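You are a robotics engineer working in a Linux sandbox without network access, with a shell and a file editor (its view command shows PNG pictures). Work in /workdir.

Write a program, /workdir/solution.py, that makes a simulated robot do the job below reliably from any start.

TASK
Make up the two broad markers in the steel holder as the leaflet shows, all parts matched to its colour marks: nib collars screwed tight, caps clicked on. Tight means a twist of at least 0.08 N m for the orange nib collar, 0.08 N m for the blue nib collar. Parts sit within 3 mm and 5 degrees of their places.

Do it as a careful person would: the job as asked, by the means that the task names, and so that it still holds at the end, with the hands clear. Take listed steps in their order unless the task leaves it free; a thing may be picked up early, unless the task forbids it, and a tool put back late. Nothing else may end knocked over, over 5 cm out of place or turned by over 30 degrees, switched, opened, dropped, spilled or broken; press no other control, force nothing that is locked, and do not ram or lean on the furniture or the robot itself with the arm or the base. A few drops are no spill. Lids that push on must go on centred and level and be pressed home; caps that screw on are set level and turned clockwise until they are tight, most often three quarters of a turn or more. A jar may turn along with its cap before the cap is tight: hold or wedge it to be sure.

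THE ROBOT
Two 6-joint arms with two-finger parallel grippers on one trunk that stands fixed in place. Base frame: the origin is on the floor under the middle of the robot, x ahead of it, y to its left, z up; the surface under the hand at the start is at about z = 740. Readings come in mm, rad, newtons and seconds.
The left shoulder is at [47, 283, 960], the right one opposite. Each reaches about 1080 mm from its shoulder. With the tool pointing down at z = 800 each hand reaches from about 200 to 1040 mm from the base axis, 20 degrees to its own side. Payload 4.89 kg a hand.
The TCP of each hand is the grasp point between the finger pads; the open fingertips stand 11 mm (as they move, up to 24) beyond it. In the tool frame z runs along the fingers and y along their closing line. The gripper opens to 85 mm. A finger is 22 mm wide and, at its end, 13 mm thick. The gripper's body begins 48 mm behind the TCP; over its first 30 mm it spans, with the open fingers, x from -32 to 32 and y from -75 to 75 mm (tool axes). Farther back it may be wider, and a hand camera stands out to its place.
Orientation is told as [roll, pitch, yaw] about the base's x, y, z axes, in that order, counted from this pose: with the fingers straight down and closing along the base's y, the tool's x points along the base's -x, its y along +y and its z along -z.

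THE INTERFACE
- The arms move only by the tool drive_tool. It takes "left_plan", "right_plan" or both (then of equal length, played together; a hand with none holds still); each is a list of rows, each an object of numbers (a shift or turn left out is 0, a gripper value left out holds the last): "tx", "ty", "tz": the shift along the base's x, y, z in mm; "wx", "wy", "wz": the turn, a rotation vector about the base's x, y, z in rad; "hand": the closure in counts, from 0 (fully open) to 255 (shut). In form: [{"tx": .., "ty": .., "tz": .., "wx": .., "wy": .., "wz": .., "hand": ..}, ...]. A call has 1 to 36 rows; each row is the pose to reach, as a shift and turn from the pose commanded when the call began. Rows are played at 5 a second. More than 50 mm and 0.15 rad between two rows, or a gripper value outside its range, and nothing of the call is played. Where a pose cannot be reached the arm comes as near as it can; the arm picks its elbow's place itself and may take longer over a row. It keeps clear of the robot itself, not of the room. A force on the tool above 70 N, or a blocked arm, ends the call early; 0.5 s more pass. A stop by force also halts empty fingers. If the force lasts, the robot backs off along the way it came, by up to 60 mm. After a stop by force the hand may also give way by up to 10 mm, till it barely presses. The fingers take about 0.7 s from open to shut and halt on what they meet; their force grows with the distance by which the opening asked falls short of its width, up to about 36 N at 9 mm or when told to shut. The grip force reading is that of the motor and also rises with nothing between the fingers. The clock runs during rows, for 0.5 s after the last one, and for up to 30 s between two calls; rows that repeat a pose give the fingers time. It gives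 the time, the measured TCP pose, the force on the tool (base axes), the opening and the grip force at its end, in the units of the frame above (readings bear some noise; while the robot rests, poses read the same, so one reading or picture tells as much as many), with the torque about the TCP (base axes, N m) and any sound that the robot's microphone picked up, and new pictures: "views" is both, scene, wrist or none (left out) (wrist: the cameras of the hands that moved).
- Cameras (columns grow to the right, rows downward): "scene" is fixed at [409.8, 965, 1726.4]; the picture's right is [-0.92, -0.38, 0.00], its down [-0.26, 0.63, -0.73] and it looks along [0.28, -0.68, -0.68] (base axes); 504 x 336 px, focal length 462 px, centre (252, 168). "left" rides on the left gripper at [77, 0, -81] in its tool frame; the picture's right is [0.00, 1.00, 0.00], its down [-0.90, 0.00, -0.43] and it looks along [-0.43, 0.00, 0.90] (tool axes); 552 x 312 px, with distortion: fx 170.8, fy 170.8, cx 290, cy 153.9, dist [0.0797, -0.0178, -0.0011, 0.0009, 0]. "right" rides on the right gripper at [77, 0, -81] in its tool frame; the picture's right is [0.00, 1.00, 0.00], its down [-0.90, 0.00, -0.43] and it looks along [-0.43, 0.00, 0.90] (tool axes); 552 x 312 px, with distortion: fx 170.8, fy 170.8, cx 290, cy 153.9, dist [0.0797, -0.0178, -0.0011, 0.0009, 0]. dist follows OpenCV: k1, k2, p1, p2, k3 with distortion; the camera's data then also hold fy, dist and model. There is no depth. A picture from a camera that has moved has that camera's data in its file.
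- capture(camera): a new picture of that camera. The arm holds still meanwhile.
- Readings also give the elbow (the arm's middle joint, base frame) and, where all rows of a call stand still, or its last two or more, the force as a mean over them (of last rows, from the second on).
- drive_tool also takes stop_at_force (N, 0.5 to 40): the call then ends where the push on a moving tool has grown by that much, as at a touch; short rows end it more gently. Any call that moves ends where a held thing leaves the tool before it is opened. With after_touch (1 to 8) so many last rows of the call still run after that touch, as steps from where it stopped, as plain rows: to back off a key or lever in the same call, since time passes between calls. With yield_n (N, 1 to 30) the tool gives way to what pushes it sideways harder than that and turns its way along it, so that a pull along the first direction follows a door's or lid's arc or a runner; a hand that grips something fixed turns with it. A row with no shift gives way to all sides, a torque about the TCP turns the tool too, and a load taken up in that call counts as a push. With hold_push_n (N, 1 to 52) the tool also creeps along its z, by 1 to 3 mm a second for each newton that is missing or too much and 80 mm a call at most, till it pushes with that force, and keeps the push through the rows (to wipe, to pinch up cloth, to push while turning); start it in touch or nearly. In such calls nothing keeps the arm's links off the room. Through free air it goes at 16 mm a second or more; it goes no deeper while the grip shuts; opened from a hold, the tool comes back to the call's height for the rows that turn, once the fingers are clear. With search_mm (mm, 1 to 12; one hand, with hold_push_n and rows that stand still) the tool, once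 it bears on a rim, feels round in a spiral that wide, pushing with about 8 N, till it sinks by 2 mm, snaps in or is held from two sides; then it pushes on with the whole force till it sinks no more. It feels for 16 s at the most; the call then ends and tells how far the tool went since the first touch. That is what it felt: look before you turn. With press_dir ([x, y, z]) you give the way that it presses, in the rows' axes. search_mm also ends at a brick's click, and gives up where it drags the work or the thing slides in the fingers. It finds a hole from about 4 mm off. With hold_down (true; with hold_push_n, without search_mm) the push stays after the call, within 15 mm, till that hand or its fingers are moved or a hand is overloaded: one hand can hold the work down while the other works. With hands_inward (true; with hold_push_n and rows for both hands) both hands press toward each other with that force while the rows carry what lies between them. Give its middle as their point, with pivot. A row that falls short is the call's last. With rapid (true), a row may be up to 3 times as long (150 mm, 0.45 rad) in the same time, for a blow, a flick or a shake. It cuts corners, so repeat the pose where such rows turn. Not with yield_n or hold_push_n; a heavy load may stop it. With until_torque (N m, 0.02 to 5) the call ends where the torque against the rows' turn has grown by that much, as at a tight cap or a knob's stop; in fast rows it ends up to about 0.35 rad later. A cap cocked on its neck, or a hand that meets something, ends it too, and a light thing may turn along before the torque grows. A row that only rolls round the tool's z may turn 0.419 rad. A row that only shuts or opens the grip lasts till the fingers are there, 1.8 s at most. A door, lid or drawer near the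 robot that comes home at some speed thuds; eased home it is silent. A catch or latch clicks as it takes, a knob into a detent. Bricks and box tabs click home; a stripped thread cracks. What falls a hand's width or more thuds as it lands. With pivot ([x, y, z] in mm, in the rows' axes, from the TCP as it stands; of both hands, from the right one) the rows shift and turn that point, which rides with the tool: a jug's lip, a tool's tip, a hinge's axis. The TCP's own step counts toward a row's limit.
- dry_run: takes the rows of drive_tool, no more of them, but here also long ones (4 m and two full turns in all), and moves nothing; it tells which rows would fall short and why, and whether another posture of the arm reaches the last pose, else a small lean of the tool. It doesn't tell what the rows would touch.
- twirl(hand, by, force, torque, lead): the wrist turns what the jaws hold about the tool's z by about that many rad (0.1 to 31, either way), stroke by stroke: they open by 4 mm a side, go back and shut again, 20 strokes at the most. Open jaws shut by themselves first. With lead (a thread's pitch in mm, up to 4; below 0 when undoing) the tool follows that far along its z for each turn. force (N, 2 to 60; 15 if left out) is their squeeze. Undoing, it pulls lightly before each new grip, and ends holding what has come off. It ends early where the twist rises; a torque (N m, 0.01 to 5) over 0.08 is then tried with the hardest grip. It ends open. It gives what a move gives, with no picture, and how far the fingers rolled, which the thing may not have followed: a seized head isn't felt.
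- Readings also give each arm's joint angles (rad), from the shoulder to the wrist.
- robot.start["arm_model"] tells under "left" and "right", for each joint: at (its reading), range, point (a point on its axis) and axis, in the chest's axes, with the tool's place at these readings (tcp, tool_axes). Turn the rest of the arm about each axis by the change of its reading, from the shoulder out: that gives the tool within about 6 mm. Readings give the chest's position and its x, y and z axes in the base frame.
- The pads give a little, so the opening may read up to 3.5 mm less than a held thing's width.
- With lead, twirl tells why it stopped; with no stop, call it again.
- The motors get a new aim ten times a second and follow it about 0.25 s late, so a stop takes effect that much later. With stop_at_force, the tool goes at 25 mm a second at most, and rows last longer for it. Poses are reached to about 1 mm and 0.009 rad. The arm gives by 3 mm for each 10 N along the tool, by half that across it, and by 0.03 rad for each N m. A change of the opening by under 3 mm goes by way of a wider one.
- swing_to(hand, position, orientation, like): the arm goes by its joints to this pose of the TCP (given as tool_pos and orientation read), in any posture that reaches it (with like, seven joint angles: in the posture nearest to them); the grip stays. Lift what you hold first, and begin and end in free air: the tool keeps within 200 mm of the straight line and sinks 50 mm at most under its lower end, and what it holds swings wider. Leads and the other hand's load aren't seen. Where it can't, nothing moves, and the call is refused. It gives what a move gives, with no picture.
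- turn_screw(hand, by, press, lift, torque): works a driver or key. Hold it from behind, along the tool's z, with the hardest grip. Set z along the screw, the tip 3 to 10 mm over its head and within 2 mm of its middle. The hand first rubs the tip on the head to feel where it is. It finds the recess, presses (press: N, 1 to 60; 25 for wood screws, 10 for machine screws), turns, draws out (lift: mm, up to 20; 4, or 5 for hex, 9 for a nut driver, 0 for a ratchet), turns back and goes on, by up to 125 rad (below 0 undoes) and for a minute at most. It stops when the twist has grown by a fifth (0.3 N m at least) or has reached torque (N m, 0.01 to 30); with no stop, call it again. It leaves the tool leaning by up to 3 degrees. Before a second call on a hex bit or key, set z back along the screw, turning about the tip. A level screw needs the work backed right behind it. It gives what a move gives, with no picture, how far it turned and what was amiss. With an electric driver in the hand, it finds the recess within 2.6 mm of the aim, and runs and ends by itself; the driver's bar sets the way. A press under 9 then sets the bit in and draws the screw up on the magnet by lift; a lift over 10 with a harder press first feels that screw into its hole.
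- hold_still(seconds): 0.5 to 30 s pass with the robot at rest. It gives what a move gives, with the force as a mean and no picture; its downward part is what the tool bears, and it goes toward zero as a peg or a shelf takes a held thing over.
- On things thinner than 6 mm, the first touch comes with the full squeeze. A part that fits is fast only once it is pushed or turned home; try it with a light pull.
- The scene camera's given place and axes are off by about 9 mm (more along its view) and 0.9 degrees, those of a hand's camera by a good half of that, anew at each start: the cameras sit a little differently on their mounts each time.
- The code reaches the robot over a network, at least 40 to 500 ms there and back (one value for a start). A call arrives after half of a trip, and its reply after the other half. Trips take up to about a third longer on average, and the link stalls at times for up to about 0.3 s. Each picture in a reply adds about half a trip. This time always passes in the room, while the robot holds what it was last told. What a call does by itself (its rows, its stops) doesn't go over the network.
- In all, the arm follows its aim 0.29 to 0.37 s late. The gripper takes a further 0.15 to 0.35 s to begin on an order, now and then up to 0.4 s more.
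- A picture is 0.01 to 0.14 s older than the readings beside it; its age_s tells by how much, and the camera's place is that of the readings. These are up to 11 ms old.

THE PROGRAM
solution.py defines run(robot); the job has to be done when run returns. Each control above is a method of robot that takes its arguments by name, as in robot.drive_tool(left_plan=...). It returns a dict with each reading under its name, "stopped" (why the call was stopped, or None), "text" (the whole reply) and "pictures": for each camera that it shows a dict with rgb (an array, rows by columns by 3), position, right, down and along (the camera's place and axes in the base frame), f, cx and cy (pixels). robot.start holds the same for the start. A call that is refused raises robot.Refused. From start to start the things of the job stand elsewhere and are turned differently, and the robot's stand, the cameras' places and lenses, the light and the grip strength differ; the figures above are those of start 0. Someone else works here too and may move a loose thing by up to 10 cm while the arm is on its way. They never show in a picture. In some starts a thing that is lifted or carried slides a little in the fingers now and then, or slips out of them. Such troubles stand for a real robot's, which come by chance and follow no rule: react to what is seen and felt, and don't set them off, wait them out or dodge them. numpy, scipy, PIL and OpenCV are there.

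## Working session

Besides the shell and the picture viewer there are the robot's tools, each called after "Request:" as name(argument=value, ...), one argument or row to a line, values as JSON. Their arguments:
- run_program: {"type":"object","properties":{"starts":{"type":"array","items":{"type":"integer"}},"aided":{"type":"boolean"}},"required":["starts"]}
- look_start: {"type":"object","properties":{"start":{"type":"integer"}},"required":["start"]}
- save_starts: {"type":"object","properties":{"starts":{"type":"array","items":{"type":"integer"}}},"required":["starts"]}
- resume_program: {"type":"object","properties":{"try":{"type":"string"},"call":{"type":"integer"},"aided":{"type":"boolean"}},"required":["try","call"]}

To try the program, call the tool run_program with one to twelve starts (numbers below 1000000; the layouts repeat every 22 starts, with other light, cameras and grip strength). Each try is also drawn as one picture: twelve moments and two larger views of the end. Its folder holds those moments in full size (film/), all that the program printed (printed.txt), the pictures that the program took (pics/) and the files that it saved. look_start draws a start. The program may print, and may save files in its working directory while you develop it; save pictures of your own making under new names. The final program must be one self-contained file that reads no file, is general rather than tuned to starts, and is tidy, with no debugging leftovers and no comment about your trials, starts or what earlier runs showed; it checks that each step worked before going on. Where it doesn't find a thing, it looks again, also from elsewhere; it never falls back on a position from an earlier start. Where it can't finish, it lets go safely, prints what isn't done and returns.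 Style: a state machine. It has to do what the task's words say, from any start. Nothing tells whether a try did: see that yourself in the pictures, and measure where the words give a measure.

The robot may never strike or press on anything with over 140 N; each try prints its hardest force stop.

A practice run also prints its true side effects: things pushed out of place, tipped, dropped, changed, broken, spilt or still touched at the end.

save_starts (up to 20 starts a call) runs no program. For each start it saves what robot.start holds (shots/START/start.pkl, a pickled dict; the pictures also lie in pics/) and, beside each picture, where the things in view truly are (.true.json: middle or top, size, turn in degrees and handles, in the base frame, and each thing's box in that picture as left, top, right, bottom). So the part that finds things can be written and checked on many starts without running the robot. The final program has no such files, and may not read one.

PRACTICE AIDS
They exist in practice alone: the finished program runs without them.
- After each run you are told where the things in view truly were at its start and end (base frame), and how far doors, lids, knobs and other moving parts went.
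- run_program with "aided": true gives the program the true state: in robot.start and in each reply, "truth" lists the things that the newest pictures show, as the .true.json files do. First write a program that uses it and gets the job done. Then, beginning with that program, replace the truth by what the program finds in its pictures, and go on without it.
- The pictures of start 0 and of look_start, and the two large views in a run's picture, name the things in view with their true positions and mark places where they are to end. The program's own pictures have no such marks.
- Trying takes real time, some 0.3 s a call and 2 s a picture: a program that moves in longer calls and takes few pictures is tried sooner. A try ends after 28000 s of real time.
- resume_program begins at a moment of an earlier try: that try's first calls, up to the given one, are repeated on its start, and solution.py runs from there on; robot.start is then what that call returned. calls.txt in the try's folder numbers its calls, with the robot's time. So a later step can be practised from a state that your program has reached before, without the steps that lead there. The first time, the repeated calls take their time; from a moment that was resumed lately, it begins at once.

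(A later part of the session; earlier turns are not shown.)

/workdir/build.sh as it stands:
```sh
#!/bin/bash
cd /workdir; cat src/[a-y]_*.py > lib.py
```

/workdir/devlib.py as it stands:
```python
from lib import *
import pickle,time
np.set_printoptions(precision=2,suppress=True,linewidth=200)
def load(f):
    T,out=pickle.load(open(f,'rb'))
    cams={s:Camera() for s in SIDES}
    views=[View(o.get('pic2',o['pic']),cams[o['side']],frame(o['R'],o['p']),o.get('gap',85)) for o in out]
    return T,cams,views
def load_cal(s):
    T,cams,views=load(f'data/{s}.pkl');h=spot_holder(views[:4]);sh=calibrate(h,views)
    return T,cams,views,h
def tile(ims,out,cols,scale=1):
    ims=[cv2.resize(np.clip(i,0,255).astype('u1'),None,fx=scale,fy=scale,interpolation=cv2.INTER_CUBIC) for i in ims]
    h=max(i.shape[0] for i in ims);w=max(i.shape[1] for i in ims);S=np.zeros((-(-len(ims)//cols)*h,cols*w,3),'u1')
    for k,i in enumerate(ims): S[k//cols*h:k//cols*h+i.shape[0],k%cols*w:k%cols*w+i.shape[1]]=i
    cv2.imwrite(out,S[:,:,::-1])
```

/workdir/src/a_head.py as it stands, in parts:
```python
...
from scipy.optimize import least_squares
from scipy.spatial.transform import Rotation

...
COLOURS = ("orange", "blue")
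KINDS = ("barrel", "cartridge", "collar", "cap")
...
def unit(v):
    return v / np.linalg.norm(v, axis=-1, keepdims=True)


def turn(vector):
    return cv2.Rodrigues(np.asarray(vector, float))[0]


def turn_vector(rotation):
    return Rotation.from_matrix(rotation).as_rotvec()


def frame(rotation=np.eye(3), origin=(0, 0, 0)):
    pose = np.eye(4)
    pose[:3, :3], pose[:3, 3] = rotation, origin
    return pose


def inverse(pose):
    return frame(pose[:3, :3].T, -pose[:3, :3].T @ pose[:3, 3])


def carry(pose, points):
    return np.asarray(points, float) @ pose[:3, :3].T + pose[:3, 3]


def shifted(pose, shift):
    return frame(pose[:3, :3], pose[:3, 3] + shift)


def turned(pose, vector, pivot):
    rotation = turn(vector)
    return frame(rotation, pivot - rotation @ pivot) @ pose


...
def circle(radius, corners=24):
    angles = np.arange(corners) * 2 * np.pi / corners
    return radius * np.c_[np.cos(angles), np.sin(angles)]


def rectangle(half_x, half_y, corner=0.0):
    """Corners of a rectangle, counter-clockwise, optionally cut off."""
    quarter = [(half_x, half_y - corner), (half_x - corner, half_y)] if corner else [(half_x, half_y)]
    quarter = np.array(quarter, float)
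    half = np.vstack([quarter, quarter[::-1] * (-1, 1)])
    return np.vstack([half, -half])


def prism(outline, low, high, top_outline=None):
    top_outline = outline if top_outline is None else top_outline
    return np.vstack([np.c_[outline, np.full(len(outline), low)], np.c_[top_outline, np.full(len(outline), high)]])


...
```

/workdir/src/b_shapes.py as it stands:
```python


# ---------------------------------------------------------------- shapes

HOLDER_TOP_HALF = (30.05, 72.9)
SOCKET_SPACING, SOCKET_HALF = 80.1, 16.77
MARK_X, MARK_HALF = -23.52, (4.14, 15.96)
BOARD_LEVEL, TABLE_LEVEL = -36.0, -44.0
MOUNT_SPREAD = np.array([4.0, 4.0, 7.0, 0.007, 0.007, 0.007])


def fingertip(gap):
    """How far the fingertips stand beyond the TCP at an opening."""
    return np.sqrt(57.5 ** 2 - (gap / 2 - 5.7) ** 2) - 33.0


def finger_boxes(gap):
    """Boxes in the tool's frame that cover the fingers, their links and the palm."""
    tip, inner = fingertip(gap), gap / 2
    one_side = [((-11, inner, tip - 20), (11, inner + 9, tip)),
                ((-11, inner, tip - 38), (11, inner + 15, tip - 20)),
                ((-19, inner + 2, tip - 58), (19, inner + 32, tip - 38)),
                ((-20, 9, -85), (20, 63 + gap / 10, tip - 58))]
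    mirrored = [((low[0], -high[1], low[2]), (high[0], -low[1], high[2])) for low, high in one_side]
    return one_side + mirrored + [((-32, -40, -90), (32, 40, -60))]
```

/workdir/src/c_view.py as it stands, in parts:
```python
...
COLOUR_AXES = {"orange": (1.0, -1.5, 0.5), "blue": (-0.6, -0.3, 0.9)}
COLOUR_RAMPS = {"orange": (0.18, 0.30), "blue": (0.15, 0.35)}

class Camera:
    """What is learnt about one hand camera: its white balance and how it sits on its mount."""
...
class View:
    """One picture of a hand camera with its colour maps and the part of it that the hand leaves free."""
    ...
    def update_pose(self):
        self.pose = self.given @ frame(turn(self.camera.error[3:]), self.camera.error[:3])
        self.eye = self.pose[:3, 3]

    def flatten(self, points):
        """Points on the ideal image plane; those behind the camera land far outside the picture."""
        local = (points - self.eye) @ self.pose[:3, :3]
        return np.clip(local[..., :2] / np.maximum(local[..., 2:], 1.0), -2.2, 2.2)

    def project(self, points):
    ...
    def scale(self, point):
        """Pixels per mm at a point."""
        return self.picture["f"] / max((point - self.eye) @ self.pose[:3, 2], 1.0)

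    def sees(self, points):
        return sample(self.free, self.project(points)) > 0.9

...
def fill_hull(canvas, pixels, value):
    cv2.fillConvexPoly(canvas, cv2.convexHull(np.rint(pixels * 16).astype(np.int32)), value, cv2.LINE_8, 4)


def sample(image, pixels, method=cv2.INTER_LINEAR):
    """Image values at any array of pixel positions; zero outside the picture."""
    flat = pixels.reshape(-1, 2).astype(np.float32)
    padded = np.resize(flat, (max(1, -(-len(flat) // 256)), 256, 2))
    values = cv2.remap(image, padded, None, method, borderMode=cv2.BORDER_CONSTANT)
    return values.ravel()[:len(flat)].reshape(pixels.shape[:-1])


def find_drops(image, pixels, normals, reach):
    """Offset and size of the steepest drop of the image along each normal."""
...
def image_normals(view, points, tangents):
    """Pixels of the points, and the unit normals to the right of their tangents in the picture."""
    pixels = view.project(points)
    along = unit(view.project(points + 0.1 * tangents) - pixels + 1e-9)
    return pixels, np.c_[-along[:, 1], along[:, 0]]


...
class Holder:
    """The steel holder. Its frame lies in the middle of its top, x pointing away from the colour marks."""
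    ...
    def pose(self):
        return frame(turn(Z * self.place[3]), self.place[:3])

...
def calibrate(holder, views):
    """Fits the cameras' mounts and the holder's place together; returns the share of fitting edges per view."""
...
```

View /workdir/tmp/a.png

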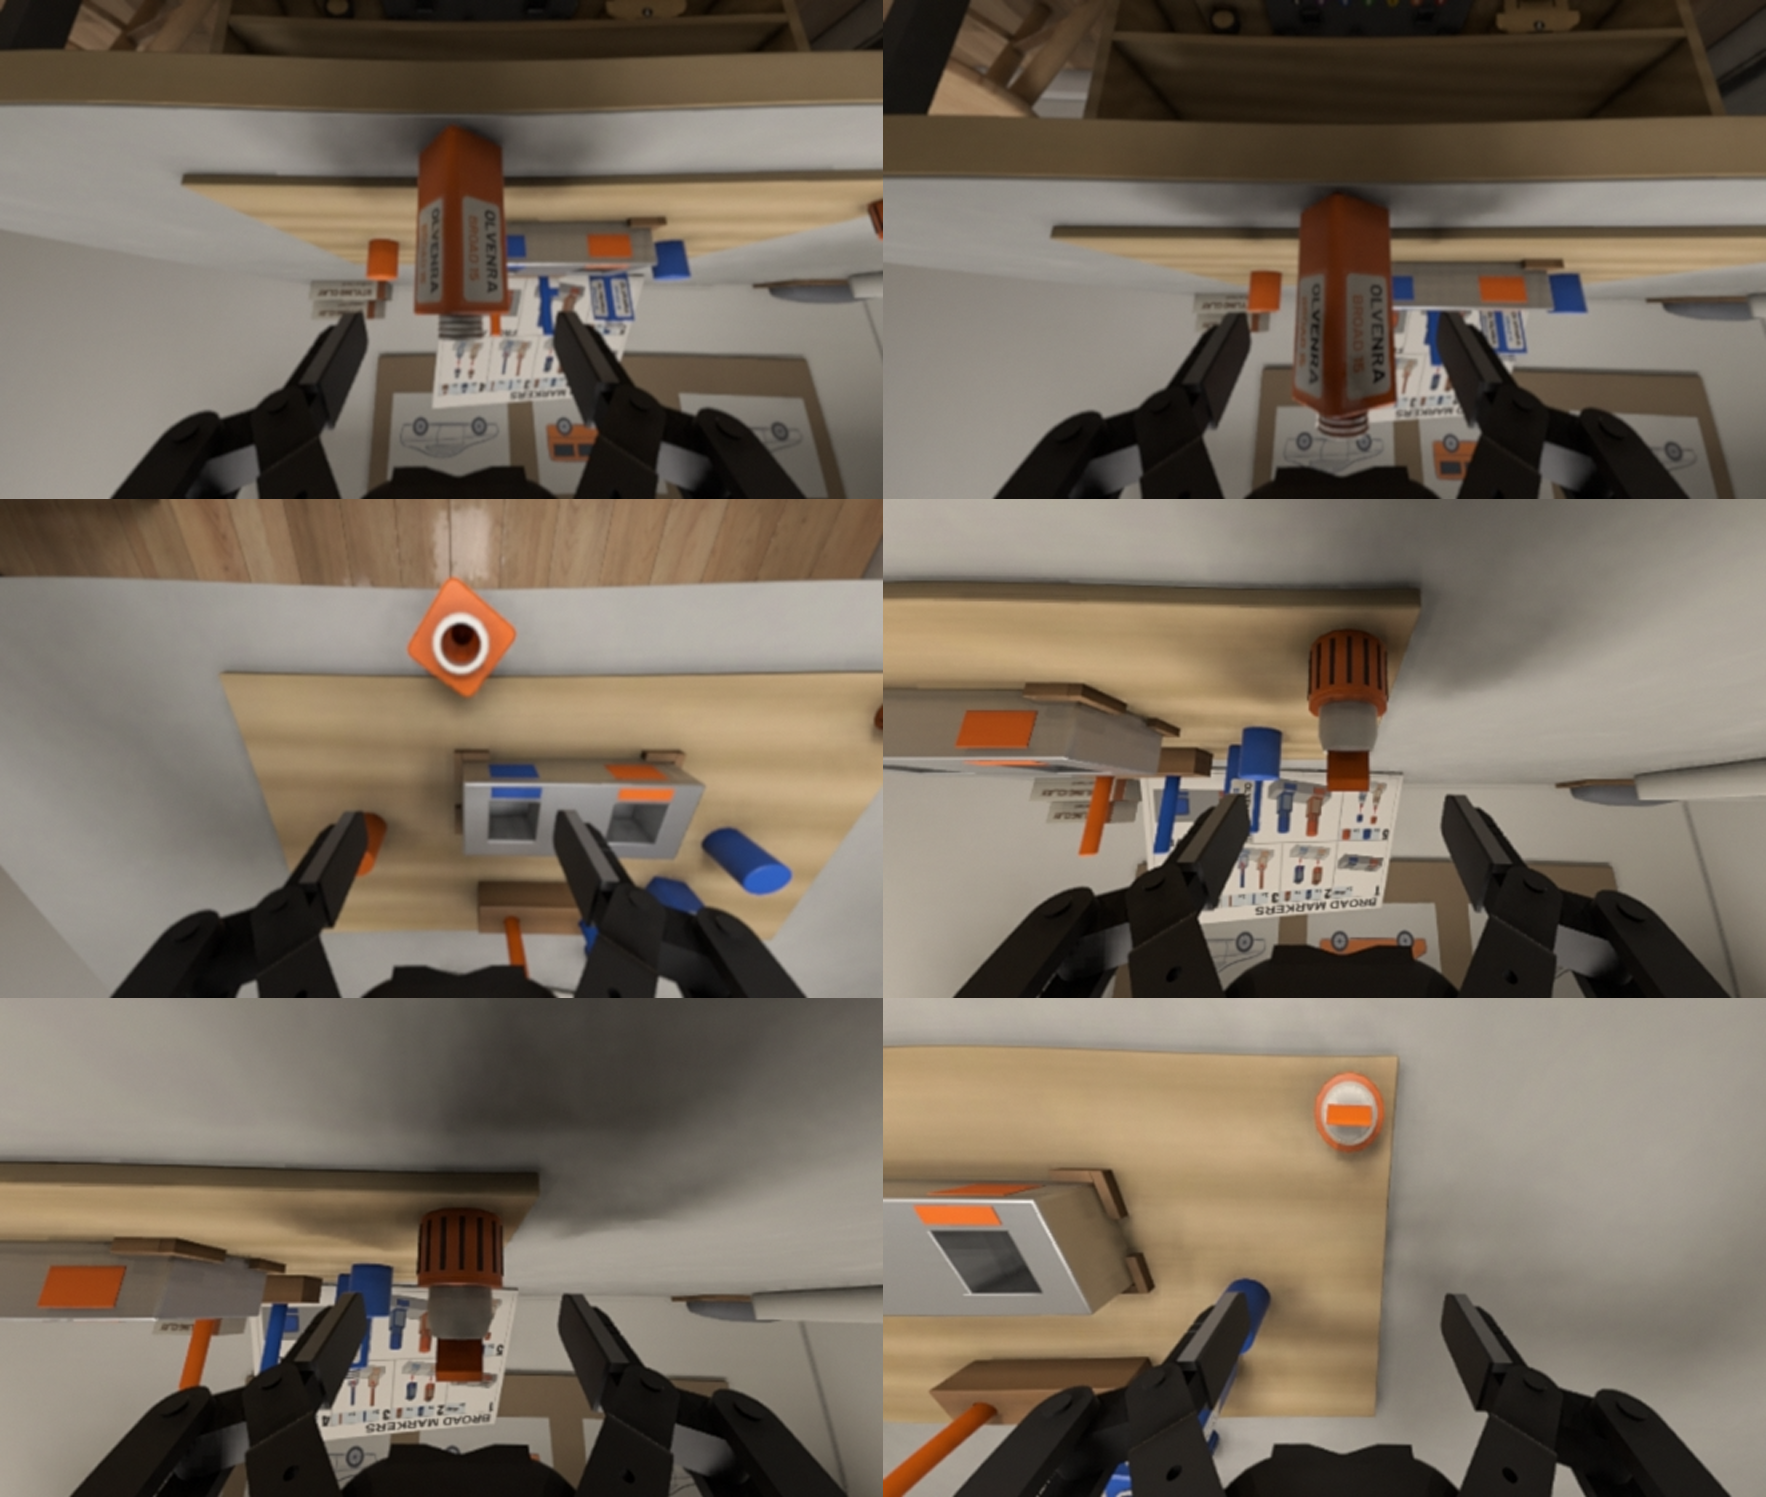

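View /workdir/tmp/b.png

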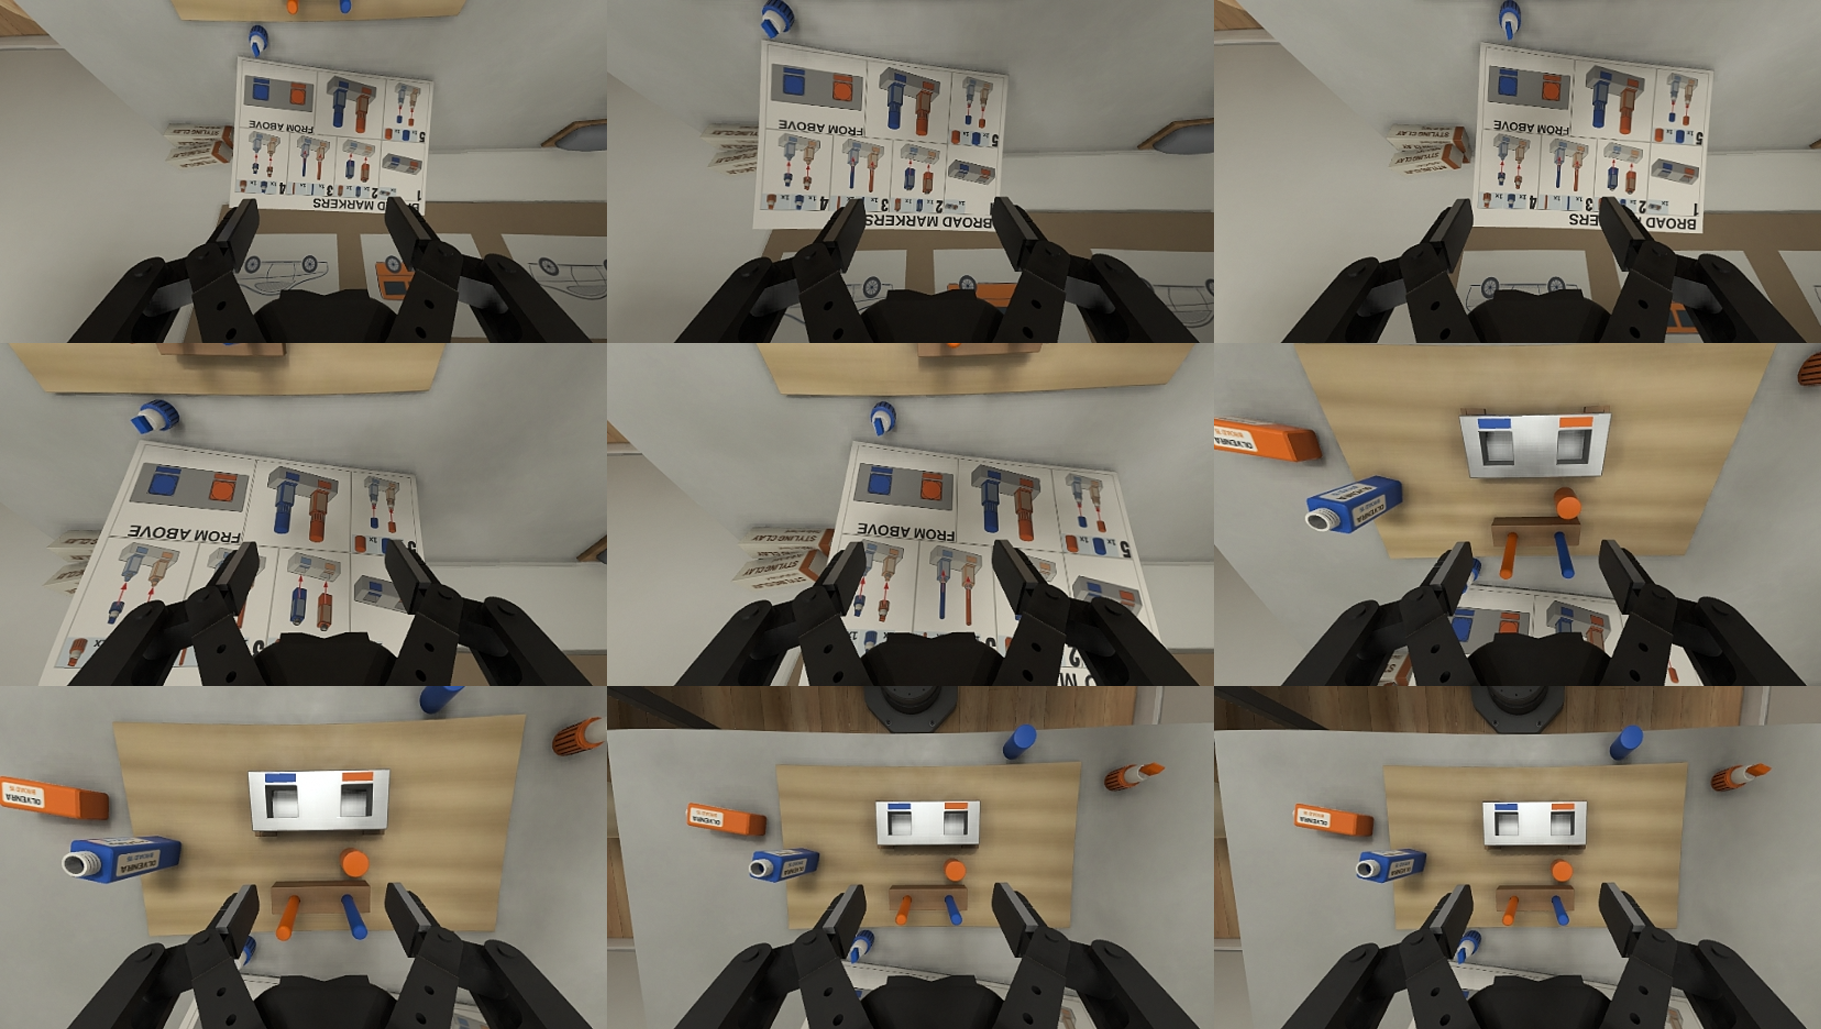

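```bash
cd /workdir && cat > t2.py <<'EOF'
from devlib import *
import json
# cache calibrated data
for s in (0,2,3,4,7,9):
    T,cams,views,h=load_cal(s)
    pickle.dump(({k:c.error for k,c in cams.items()},h.place),open(f'data/{s}.cal','wb'))
for s in (1,13):
    T,out=pickle.load(open(f'runs/006_start{s}/cal.pkl','rb')) if isinstance(pickle.load(open(f'runs/006_start{s}/cal.pkl','rb')),tuple) else (None,pickle.load(open(f'runs/006_start{s}/cal.pkl','rb')))
    print(type(T),len(out),out[0].keys(),[o['side'][0] for o in out])
T,cams,views=load('data/7.pkl')
for k,t in T.items(): print(k,t['centre'],t['size'],t['yaw'],t['tilt'])
print(json.load(open('runs/005_start14/pics/013_left.json')))
EOF
python3 t2.py; ls runs/005_start14 runs/005_start19/pics; head -c 1500 runs/005_start14/printed.txt
```

```text
<class 'dict'> 22 dict_keys(['side', 'p', 'R', 'pic', 'pic2', 'q']) ['l', 'l', 'l', 'l', 'l', 'l', 'l', 'l', 'l', 'l', 'l', 'r', 'r', 'r', 'r', 'r', 'r', 'r', 'r', 'r', 'r', 'r']
<class 'dict'> 22 dict_keys(['side', 'p', 'R', 'pic', 'pic2', 'q']) ['l', 'l', 'l', 'l', 'l', 'l', 'l', 'l', 'l', 'l', 'l', 'r', 'r', 'r', 'r', 'r', 'r', 'r', 'r', 'r', 'r', 'r']
orange marker barrel [854.0, -348.0, 785.0] [32.0, 32.0, 90.0] -33.0 0
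orange ink cartridge [891.0, -107.0, 798.0] [13.0, 13.0, 96.0] -90.0 0
blue marker barrel [657.0, 116.0, 785.0] [32.0, 32.0, 90.0] -155.0 0
blue ink cartridge [891.0, -43.0, 798.0] [13.0, 13.0, 96.0] -90.0 0
orange nib collar [796.0, 86.0, 775.0] [30.0, 30.0, 54.0] 89.0 0
orange broad marker cap [886.0, 3.0, 766.0] [30.0, 30.0, 37.0] -30.0 0
blue nib collar [1009.0, -225.0, 753.0] [30.0, 30.0, 54.0] -98.0 111
blue broad marker cap [857.0, 177.0, 755.0] [30.0, 30.0, 37.0] 178.0 89
steel marker holder [776.0, -75.0, 766.0] [148.0, 62.0, 36.0] -90.0 0
marker project board [816.0, -75.0, 757.0] [460.0, 260.0, 34.0] -90.0 0
broad marker leaflet [1214.0, -36.0, 873.0] [420.0, 193.0, 265.0] -91.0 0
{'position': [567.0, 180.6, 806.6], 'right': [0.0049, 1.0, 0.0034], 'down': [0.2259, -0.0045, 0.9742], 'along': [0.9742, -0.0041, -0.2259], 'f': 170.8, 'cx': 290.0, 'cy': 153.9, 'fy': 170.8, 'dist': [0.0797, -0.0178, -0.0011, 0.0009, 0], 'model': 'radial', 'age_s': 0.021}
runs/005_start14:
calls.txt
film
film.png
pics
printed.txt
solution.py

runs/005_start19/pics:
000_left.json
000_left.png
000_right.json
000_right.png
000_scene.json
000_scene.png
002_right.json
002_right.png
004_right.json
004_right.png
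004_scene.json
004_scene.png
007_right.json
007_right.png
013_left.json
013_left.png
015_left.json
015_left.png
015_scene.json
015_scene.png
018_left.json
018_left.png
024_right.json
024_right.png
026_right.json
026_right.png
026_scene.json
026_scene.png
029_right.json
029_right.png
orange marker barrel {'name': 'orange marker barrel', 'centre': [610.0, -100.0, 785.0], 'size': [32.0, 32.0, 90.0], 'yaw': -126.0, 'tilt': 0, 'foot_top_z': [740.0, 830.0]} [ 611.1 -100.4  799.7]
orange nib collar {'name': 'orange nib collar', 'centre': [660.0, 182.0, 775.0], 'size': [30.0, 30.0, 54.0], 'yaw': -92.0, 'tilt': 0, 'foot_top_z': [748.0, 802.0]} [680.2 182.5 785.8]
```

```bash
cd /workdir && cat >> devlib.py <<'EOF'
import json,glob
def pngview(f,cam=None,gap=85):
    d=json.load(open(f.replace('.png','.json')));d={k:(np.array(v) if isinstance(v,list) else v) for k,v in d.items()}
    d['rgb']=cv2.imread(f)[:,:,::-1].copy()
    a=np.arcsin(0.4294);CR=np.array([[0,1,0],[-np.cos(a),0,-np.sin(a)],[-np.sin(a),0,np.cos(a)]]).T
    tool=frame(np.c_[d['right'],d['down'],d['along']],d['position'])@inverse(frame(CR,(77,0,-81.5)))
    return View(d,cam or Camera(),tool,gap)
def rectify(v,origin,ex,ey,xr,yr,k=6,grid=10):
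    xs=np.arange(xr[0],xr[1],1/k);ys=np.arange(yr[1],yr[0],-1/k)
    P=np.array(origin)+xs[None,:,None]*np.array(ex)+ys[:,None,None]*np.array(ey)
    im=cv2.remap(v.image,v.project(P).astype('f4'),None,cv2.INTER_CUBIC);im=np.clip(im,0,255).astype('u1').copy()
    if grid:
      for x in range(int(np.ceil(xr[0]/grid))*grid,int(xr[1]),grid):
        for y in range(int(np.ceil(yr[0]/grid))*grid,int(yr[1]),grid):
            cv2.drawMarker(im,(int((x-xr[0])*k),int((yr[1]-y)*k)),(0,255,0) if x and y else (255,0,255),cv2.MARKER_CROSS,5)
    return im
def load_quick(s):
    T,cams,views=load(f'data/{s}.pkl');e,p=pickle.load(open(f'data/{s}.cal','rb'))
    for k in cams: cams[k].error=e[k]
    for v in views: v.update_pose()
    return T,cams,views,Holder(p,1)
EOF
cat > t2.py <<'EOF'
from devlib import *
ims=[]
for f in ('013_left','015_left'):
    v=pngview(f'runs/005_start14/pics/{f}.png');print(v.eye)
    ims.append(rectify(v,(660,182,748),-Y,Z,(-25,25),(-12,98),8))
v=pngview('runs/005_start14/pics/018_left.png');ims.append(rectify(v,(660,182,748+45),-Y,X,(-25,25),(-55,55),8))
n=turn(Z*np.radians(-126-90))@X;print(n)
for f in ('002_right','004_right'):
    v=pngview(f'runs/005_start14/pics/{f}.png');print(v.eye)
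    ims.append(rectify(v,np.array((610,-100,740))+16*n,np.cross(Z,n),Z,(-25,25),(-12,98),8))
tile([np.clip(i*1.5,0,255) for i in ims],'tmp/a.png',5)
EOF
python3 t2.py
```

```text
[567.  180.6 806.6]
[568.6 181.5 777.3]
[-0.81  0.59  0.  ]
[ 496.9 -101.4  822.5]
[ 499.3 -100.3  790.3]
```

View /workdir/tmp/a.png

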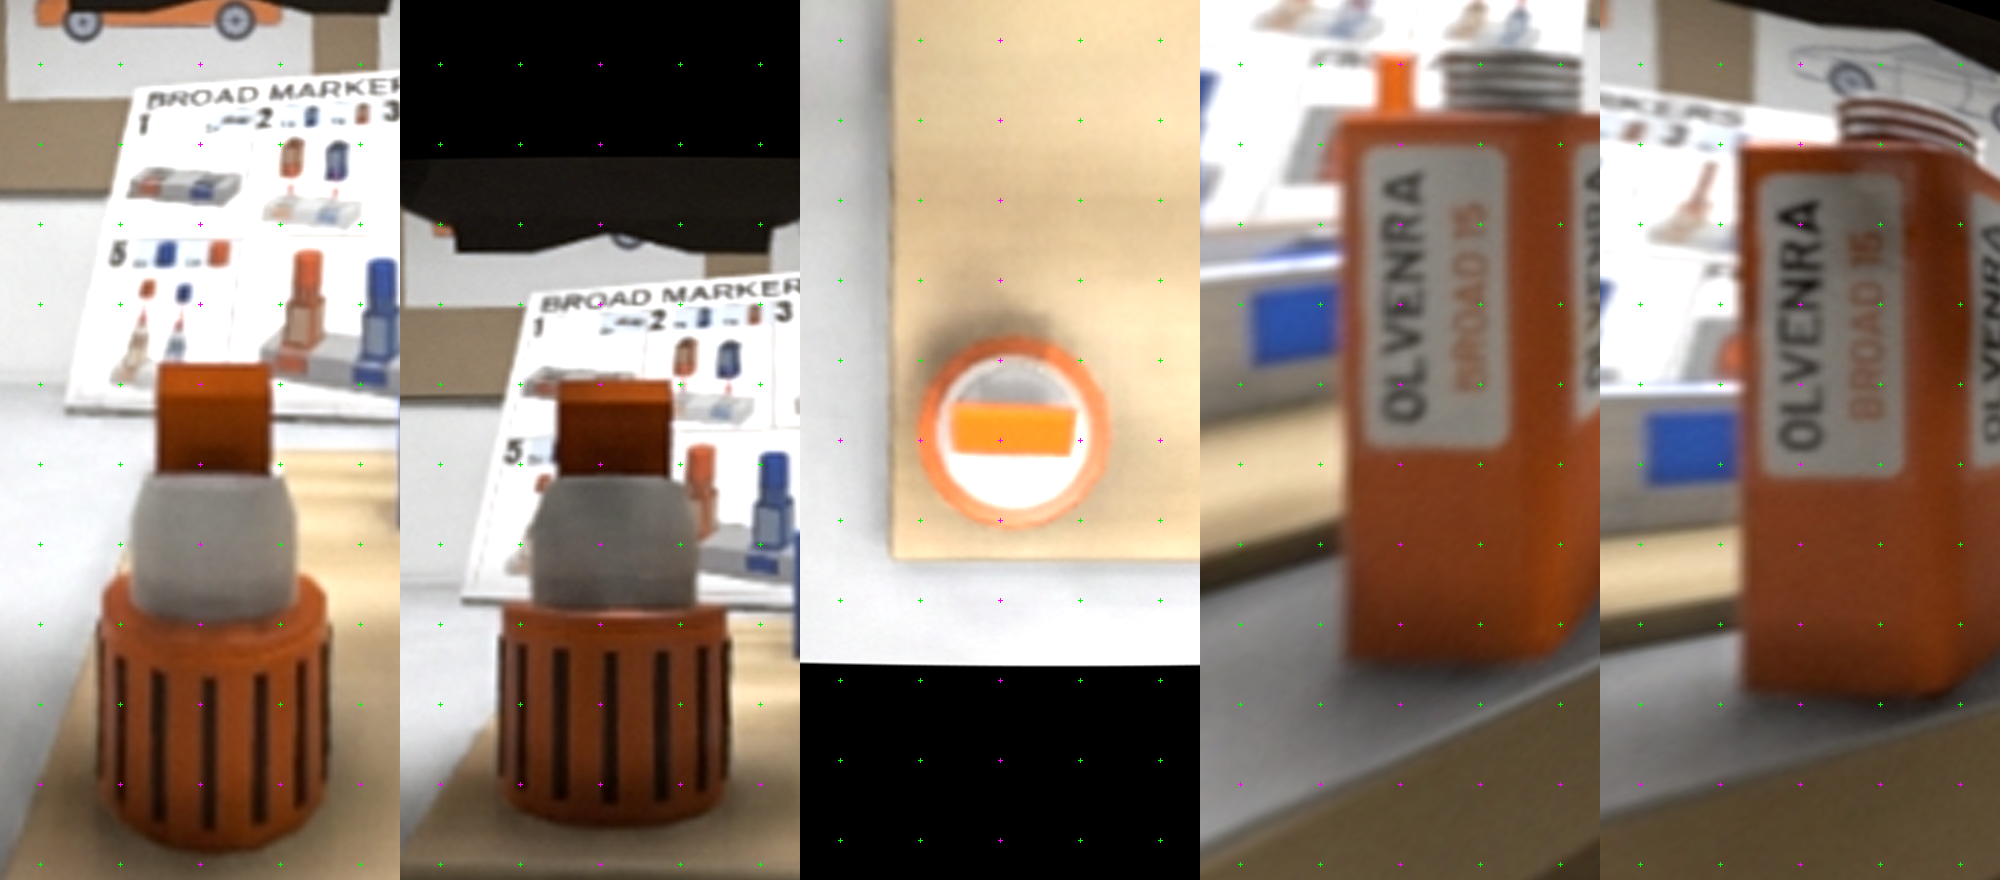

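```bash
cd /workdir && python3 - <<'EOF'
import re
s=open('src/a_head.py').read()
s=s.replace("from scipy.spatial.transform import Rotation","from scipy.spatial import ConvexHull\nfrom scipy.spatial.transform import Rotation")
open('src/a_head.py','w').write(s)
s=open('src/c_view.py').read()
s=s.replace('"orange": (0.18, 0.30)','"orange": (0.14, 0.27)')
open('src/c_view.py','w').write(s)
EOF
cat >> src/b_shapes.py <<'EOF'


class Shape:
    """One kind of part: convex pieces stacked from the foot up, in the part's colour or white."""

    def __init__(self, pieces, width, seat, entry, hold, labels=(), square=False):
        self.pieces, self.labels, self.width, self.square = pieces, labels, width, square
        self.seat, self.entry, self.hold = seat, entry, hold
        self.corners = np.vstack([corners for corners, _ in pieces])
        self.height = self.corners[:, 2].max()
        self.middle = np.array([0, 0, self.height / 2])
        self.sample_surface(width / 5)

    def sample_surface(self, spacing):
        """Spreads points evenly over the outside, with their normals and whether they are coloured."""
        planes = [ConvexHull(corners).equations for corners, _ in self.pieces]

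        def depths(points):
            return [np.c_[points, np.ones(len(points))] @ piece.T for piece in planes]

        across = np.arange(-3, 4) * spacing
        grid = np.array(list(itertools.product(across, across, np.arange(-0.3 * spacing, self.height + spacing, spacing))))
        found = []
        for (_, coloured), piece, depth in zip(self.pieces, planes, depths(grid)):
            near = np.abs(depth.max(1)) <= spacing / 2 + 1e-6
            normals = piece[depth[near].argmax(1), :3]
            points = grid[near] - depth[near].max(1)[:, None] * normals
            outside = np.all([depth.max(1) > 0 for depth in depths(points + 0.5 * normals)], 0)
            found.append(np.c_[points, normals, np.full(len(points), coloured)][outside])
        self.points, self.normals, coloured = np.split(np.vstack(found), (3, 6), 1)
        self.coloured, self.patch = coloured[:, 0] > 0, spacing ** 2
        for label in self.labels:
            self.coloured &= ~np.all((self.points > label.min(0) - 0.5) & (self.points < label.max(0) + 0.5), 1)


def barrel_shape():
    label = np.array([(16, -10.5, 31), (16, 10.5, 31), (16, 10.5, 75), (16, -10.5, 75)])
    pieces = [(prism(rectangle(16, 16, 1.5), 0, 80), True), (prism(circle(10.5), 80, 90), False)]
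    labels = [label @ turn(Z * quarter * np.pi / 2).T for quarter in range(4)]
    return Shape(pieces, 32, seat=-28, entry=28, hold=(36, 80), labels=labels, square=True)


def collar_shape():
    pieces = [(prism(circle(15), 0, 24), True), (prism(circle(11), 24, 41, circle(9.8)), False),
              (prism(rectangle(3.3, 7.5), 41, 53.5), True)]
    return Shape(pieces, 30, seat=52, entry=20, hold=(0, 24))


# seat: height of the foot over the holder's top when in place; entry: how far it sinks from the first
# possible touch; hold: the stretch of the axis that the pads may bear on
SHAPES = {"barrel": barrel_shape(),
          "cartridge": Shape([(prism(circle(6.5), 0, 96), True)], 13, seat=-24, entry=86, hold=(30, 96)),
          "collar": collar_shape(),
          "cap": Shape([(prism(circle(15), 0, 37), True)], 30, seat=76.4, entry=30, hold=(0, 37))}


@dataclass(eq=False)
class Solid:
    """Something to keep clear of, taken as an upright prism with a rounded rectangular footprint."""
    centre: np.ndarray
    yaw: float
    half: tuple
    top: float
    rounding: float = 0.0

    def aside(self, points):
        """Horizontal distance of points from the footprint, negative inside."""
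        x, y = points[..., 0] - self.centre[0], points[..., 1] - self.centre[1]
        cos, sin = np.cos(self.yaw), np.sin(self.yaw)
        u = np.abs(cos * x + sin * y) - (self.half[0] - self.rounding)
        v = np.abs(cos * y - sin * x) - (self.half[1] - self.rounding)
        return np.hypot(np.maximum(u, 0), np.maximum(v, 0)) + np.minimum(np.maximum(u, v), 0) - self.rounding

    def distance(self, points):
        aside, above = self.aside(points), points[..., 2] - self.top
        return np.hypot(np.maximum(aside, 0), np.maximum(above, 0)) + np.minimum(np.maximum(aside, above), 0)


@dataclass(eq=False)
class Part:
    colour: str
    kind: str
    pose: np.ndarray = None
    seated: bool = False

    def __str__(self):
        return f"{self.colour} {self.kind}"

    @property
    def shape(self):
        return SHAPES[self.kind]

    @property
    def middle(self):
        return carry(self.pose, self.shape.middle)

    @property
    def axis(self):
        return self.pose[:3, 2]

    @property
    def standing(self):
        return abs(self.axis[2]) > 0.99

    def solid(self):
        corners = carry(self.pose, self.shape.corners)
        lead = self.pose[:3, 0] if self.standing else self.axis
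        yaw = np.arctan2(lead[1], lead[0])
        flat = corners @ turn(Z * yaw)
        low, high = flat.min(0), flat.max(0)
        half = (high - low)[:2] / 2
        rounding = half.min() if self.standing and not self.shape.square else 1.0
        return Solid(turn(Z * yaw) @ (low + high) / 2, yaw, half, high[2], rounding)
EOF
cat > src/d_fit.py <<'EOF'


# ---------------------------------------------------------------- fitting parts to pictures

def in_sight(view, points, solids):
    """Which of the points no solid hides from the camera."""
    rays = points[:, None] + unit(view.eye - points)[:, None] * np.arange(2.0, 170, 7)[:, None]
    clear = np.ones(len(points), bool)
    for solid in solids:
        if solid.aside(points[0]) < 260:
            clear &= (solid.distance(rays) > 0).all(1)
    return clear


def colour_edges(view, shape, pose):
    """Points on the borders of the shape's coloured areas as the camera would see them.

    Gives the points in the shape's frame, their pixels, and normals that lead out of the colour."""
    eye = carry(inverse(pose), view.eye)
    patches = []
    for corners, coloured in sorted(shape.pieces, key=lambda piece: -max(piece[0][0, 2] - eye[2], eye[2] - piece[0][-1, 2])):
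        patches.append((corners, coloured))
        if coloured:
            patches += [(label, False) for label in shape.labels if (eye - label[0])[:2] @ label.mean(0)[:2] > 0]
    canvas = np.zeros((view.height, view.width), np.uint8)
    found = []
    for number, (corners, _) in enumerate(patches, 1):
        pixels = view.project(carry(pose, corners))
        fill_hull(canvas, pixels, number)
        ring = cv2.convexHull(np.float32(view.flatten(carry(pose, corners))), clockwise=True, returnPoints=False).ravel()
        ring = np.r_[ring, ring[0]]
        lengths = np.r_[0, np.cumsum(np.linalg.norm(np.diff(pixels[ring], axis=0), axis=1) + 1e-6)]
        stations = np.arange(0.7, lengths[-1], max(2.0, lengths[-1] / 90))
        segment = np.searchsorted(lengths, stations) - 1
        start, run = corners[ring[segment]], corners[ring[segment + 1]] - corners[ring[segment]]
        share = (stations - lengths[segment]) / np.diff(lengths)[segment]
        found.append(np.c_[start + share[:, None] * run, run, np.full(len(run), number)])
    points, runs, numbers = np.split(np.vstack(found), (3, 6), 1)
    pixels, normals = image_normals(view, carry(pose, points), unit(runs + 1e-9) @ pose[:3, :3].T)
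    inside, outside = (sample(canvas, pixels + side * normals, cv2.INTER_NEAREST) for side in (-1.5, 1.5))
    coloured = np.array([False] + [coloured for _, coloured in patches])
    real = (inside == numbers[:, 0]) & (outside < inside) & (coloured[inside] != coloured[outside])
    return points[real], pixels[real], (normals * np.where(coloured[inside], 1, -1)[:, None])[real]


def fit_part(part, views, spread, solids=(), axes=np.eye(3), reaches=(3, 2, 1.5), held=False):
    """Moves the part's pose onto the colour edges in the views.

    spread says how freely it may shift along and turn about the given axes.
    Returns the share of its visible edge points that fit, and how many were visible."""
    moves = np.kron(np.eye(2), axes) * spread
    total, share, expected = np.zeros(6), 0.0, 0
    for reach in reaches:
        slopes, errors, expected = [np.zeros((0, 6))], [np.zeros(0)], 0
        for view in views:
            points, pixels, normals = colour_edges(view, part.shape, part.pose)
            points = carry(part.pose, points)
            area = np.ones_like(view.free) if held else view.free
            visible = (sample(area, pixels + 2 * normals) > 0.9) & (sample(area, pixels - 2 * normals) > 0.9)
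            if not visible.any():
                continue
            visible &= in_sight(view, points, solids)
            expected += visible.sum()
            offsets, drops = find_drops(view.strength[part.colour], pixels, normals, reach)
            inner = sample(view.mask[part.colour], pixels + (offsets[:, None] - 1.5) * normals)
            good = visible & (drops > 7) & (inner > 0.3)
            points, pixels, normals = points[good], pixels[good], normals[good]
            motion = moves[:3].T[:, None] + np.cross(moves[3:].T[:, None], points - part.middle)
            slopes.append(((view.project(points + 0.01 * motion) - pixels) * normals).sum(2).T * 100)
            errors.append(offsets[good])
        slopes, errors, step = np.vstack(slopes), np.concatenate(errors), np.zeros(6)
        for tolerance in (reach, reach / 2, reach / 3, reach / 3):
            weights = 1 / (1 + ((errors - slopes @ step) / tolerance) ** 2)
            step = np.linalg.solve(slopes.T * weights @ slopes + np.eye(6), slopes.T * weights @ errors - total)
        total += step
        move = moves @ step
        part.pose = shifted(turned(part.pose, move[3:], part.middle), move[:3])
        share = (np.abs(errors - slopes @ step) < 0.9).sum() / max(expected, 1)
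    return share, expected
EOF
./build.sh
cat >> devlib.py <<'EOF'
NAMES={'barrel':'marker barrel','cartridge':'ink cartridge','collar':'nib collar','cap':'broad marker cap'}
def draw_edges(v,parts,k=4,crop=None):
    im=cv2.resize(np.clip(v.image,0,255).astype('u1'),None,fx=k,fy=k,interpolation=cv2.INTER_CUBIC)
    for p in parts:
        if p.pose is None: continue
        _,px,n=colour_edges(v,p.shape,p.pose)
        for a,b in zip(px,n):
            a=(a+.5)*k-.5;cv2.circle(im,tuple(np.rint(a).astype(int)),1 if k>2 else 0,(0,255,0),-1)
    if crop is not None:
        c=(v.project(crop[0])+.5)*k;im=cv2.getRectSubPix(im,(crop[1],crop[1]),tuple(map(float,c)))
    return im
def load_any(s):
    import os
    if os.path.exists(f'data/{s}.cal'): return load_quick(s)
    T,cams,views=load(f'runs/006_start{s}/cal.pkl');c=T['steel marker holder']['centre'];h=Holder([c[0],c[1],784,0],1);calibrate(h,views)
    pickle.dump((T,[dict(o,pic=o['pic2']) for o in pickle.load(open(f'runs/006_start{s}/cal.pkl','rb'))[1]]),open(f'data/{s}.pkl','wb'))
    pickle.dump(({k:c.error for k,c in cams.items()},h.place),open(f'data/{s}.cal','wb'))
    return T,cams,views,h
EOF
cat > t3.py <<'EOF'
from devlib import *
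ims=[]
for s in (1,13,0,2,3,4,7,9):
    T,cams,views,h=load_any(s)
    for c in COLOURS:
        for k in KINDS:
            t=T.get(c+' '+NAMES[k])
            if not t or t['tilt']>0: continue
            p=Part(c,k,frame(turn(Z*np.radians(t['yaw']+90)),[*t['centre'][:2],t['foot_top_z'][0]]));p0=p.pose.copy()
            t0=time.time();sh,n=fit_part(p,views,(5,5,3,0.05,0.05,0.2))
            print(s,p,'%.2f %d'%(sh,n),p.middle-carry(p0,p.shape.middle),np.degrees(turn_vector(p.pose[:3,:3]@p0[:3,:3].T)),'%.2f'%(time.time()-t0))
            if s in(1,2,7):
                v=max([v for v in views if v.sees(carry(p.pose,p.shape.corners)).mean()>.9] or views,key=lambda v:v.scale(p.middle) if v.sees(p.middle) else 0)
                ims.append(draw_edges(v,[p],4,(p.middle,300)))
tile(ims,'tmp/a.png',6)
EOF
python3 t3.py
```

```text
1 orange barrel 0.78 2379 [-0.66 -1.03  1.29] [-1.06  0.18  0.06] 0.32
1 orange cartridge 0.73 1446 [-0.21 -1.03 -0.77] [-0.08  0.14 -5.94] 0.26
1 orange collar 0.77 748 [-0.08 -1.19  1.2 ] [ 1.06 -1.64  3.96] 0.27
1 orange cap 0.98 962 [-0.52 -1.19 -0.12] [-3.92 -0.86  2.91] 0.19
1 blue barrel 0.69 1154 [ 1.04 -0.87  1.99] [ 1.17 -1.32 -1.58] 0.34
1 blue cartridge 0.67 1439 [ 0.06 -0.89 -1.32] [-0.08  0.34 -8.72] 0.23
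1 blue collar 0.75 1307 [-0.57 -1.17  1.19] [-0.05 -2.12 -4.81] 0.31
1 blue cap 0.77 992 [ 0.88 -0.9  -0.75] [ 0.47 -7.15 -2.82] 0.21
13 orange cartridge 0.65 1418 [-0.1  -1.11 -0.91] [-0.19  0.13 -3.99] 0.19
13 orange collar 0.79 1296 [-0.02 -0.78  0.78] [ 0.34 -0.81 -1.  ] 0.28
13 orange cap 0.79 964 [-0.3  -1.2   0.05] [-0.54 -2.48  5.43] 0.19
13 blue barrel 0.71 2670 [-0.36  0.17  0.52] [0.78 0.39 0.19] 0.34
13 blue cartridge 0.68 1389 [-0.14 -0.85 -1.01] [ 0.01 -0.09  0.47] 0.17
13 blue collar 0.79 1104 [ 0.08 -1.31  0.91] [-1.55 -0.78  4.21] 0.24
0 orange cartridge 0.71 888 [-0.34  0.6  -1.16] [-0.09 -0.    2.35] 0.13
0 orange collar 0.86 218 [-0.52  0.63  0.97] [-0.04 -0.04  2.01] 0.14
0 orange cap 0.90 677 [-0.12  0.73 -0.56] [ 0.3  -1.63 -0.88] 0.12
0 blue barrel 0.72 1737 [-0.06  0.29  0.88] [-0.94 -0.41  1.6 ] 0.22
0 blue cartridge 0.64 892 [-0.28  0.81 -1.41] [ 0.13 -0.23 -1.7 ] 0.13
0 blue collar 0.61 611 [-0.55  0.81  0.54] [-0.5   0.34 -5.82] 0.14
0 blue cap 0.87 219 [-0.75  0.93  0.77] [1.54 1.8  1.29] 0.09
2 orange barrel 0.85 1086 [ 0.34 -0.21  2.1 ] [-1.55 -0.14 -0.58] 0.20
2 orange cartridge 0.73 864 [ 0.18 -0.01 -0.12] [-0.12 -0.2   5.38] 0.12
2 orange collar 0.81 811 [0.22 0.14 0.98] [ 0.49 -0.41  1.47] 0.19
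2 blue barrel 0.69 1352 [0.3  0.98 1.6 ] [ 1.   -0.42 -0.64] 0.18
2 blue cartridge 0.70 861 [ 0.38  0.15 -0.63] [ 0.18 -0.15 -1.91] 0.11
2 blue collar 0.66 965 [ 0.36 -0.16  1.96] [-0.01 -1.58 -2.09] 0.15
2 blue cap 0.82 437 [ 0.73  0.46 -0.25] [ 3.42 -2.25 -6.51] 0.11
3 orange barrel 0.84 1609 [-0.09 -0.34  1.58] [-0.59 -0.35 -0.04] 0.24
3 orange cartridge 0.65 865 [-0.37  0.08 -0.23] [-0.08  0.03  0.74] 0.13
3 orange collar 0.84 614 [-0.35  0.4   1.28] [0.98 0.56 1.32] 0.16
3 orange cap 0.91 524 [-0.25  0.15  0.23] [-0.29 -3.   -0.59] 0.12
3 blue cartridge 0.67 882 [-0.12  0.5  -0.92] [ 0.1  -0.11  5.09] 0.13
3 blue collar 0.65 717 [ 0.06 -0.11  0.61] [-1.63 -0.26  6.17] 0.17
4 orange cartridge 0.74 834 [ 0.09 -0.37 -1.01] [-0.08  0.13 -5.82] 0.12
4 orange cap 0.98 341 [ 0.62 -0.76 -1.08] [-1.1  -1.49 -1.1 ] 0.10
4 blue barrel 0.61 1502 [0.73 0.13 1.18] [ 0.15 -0.6  -0.33] 0.22
4 blue cartridge 0.62 869 [-0.2  -0.56 -1.4 ] [ -0.12   0.62 -15.56] 0.25
4 blue collar 0.46 844 [ 0.16 -0.31  0.65] [ 0.46 -0.73  2.73] 0.31
4 blue cap 0.74 483 [-0.47  0.26 -0.7 ] [2.21 1.59 3.95] 0.12
7 orange barrel 0.74 1471 [ 0.04 -0.27  1.27] [-1.47 -0.45  1.42] 0.20
7 orange cartridge 0.74 866 [-0.42 -0.44 -1.34] [-0.11 -0.06  1.2 ] 0.17
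7 orange collar 0.86 828 [-0.51 -0.33  0.25] [ 0.52 -0.51 -2.1 ] 0.17
7 orange cap 0.85 560 [-0.33 -0.28 -0.8 ] [ 0.13 -1.4  -0.33] 0.14
7 blue barrel 0.76 671 [-1.12  0.8   1.19] [1.51 1.02 0.65] 0.16
7 blue cartridge 0.66 817 [-0.48 -0.15 -1.65] [ 0.05 -0.22  4.97] 0.11
9 orange barrel 0.72 1614 [-0.78 -0.83  0.46] [-0.27 -0.13 -0.46] 0.21
9 orange cartridge 0.74 870 [-0.36 -0.76 -0.95] [-0.08  0.09  6.98] 0.13
9 orange cap 0.64 310 [-0.69 -0.49 -0.23] [-0.73  0.65  1.82] 0.12
9 blue cartridge 0.68 889 [-0.53 -0.59 -0.94] [ 0.19 -0.07 -8.62] 0.14
9 blue collar 0.80 684 [-0.03 -1.82 -0.06] [-2.13 -1.07 -1.41] 0.17
9 blue cap 0.77 420 [-0.62  1.07  0.61] [ 2.14 -1.49  1.79] 0.11
```

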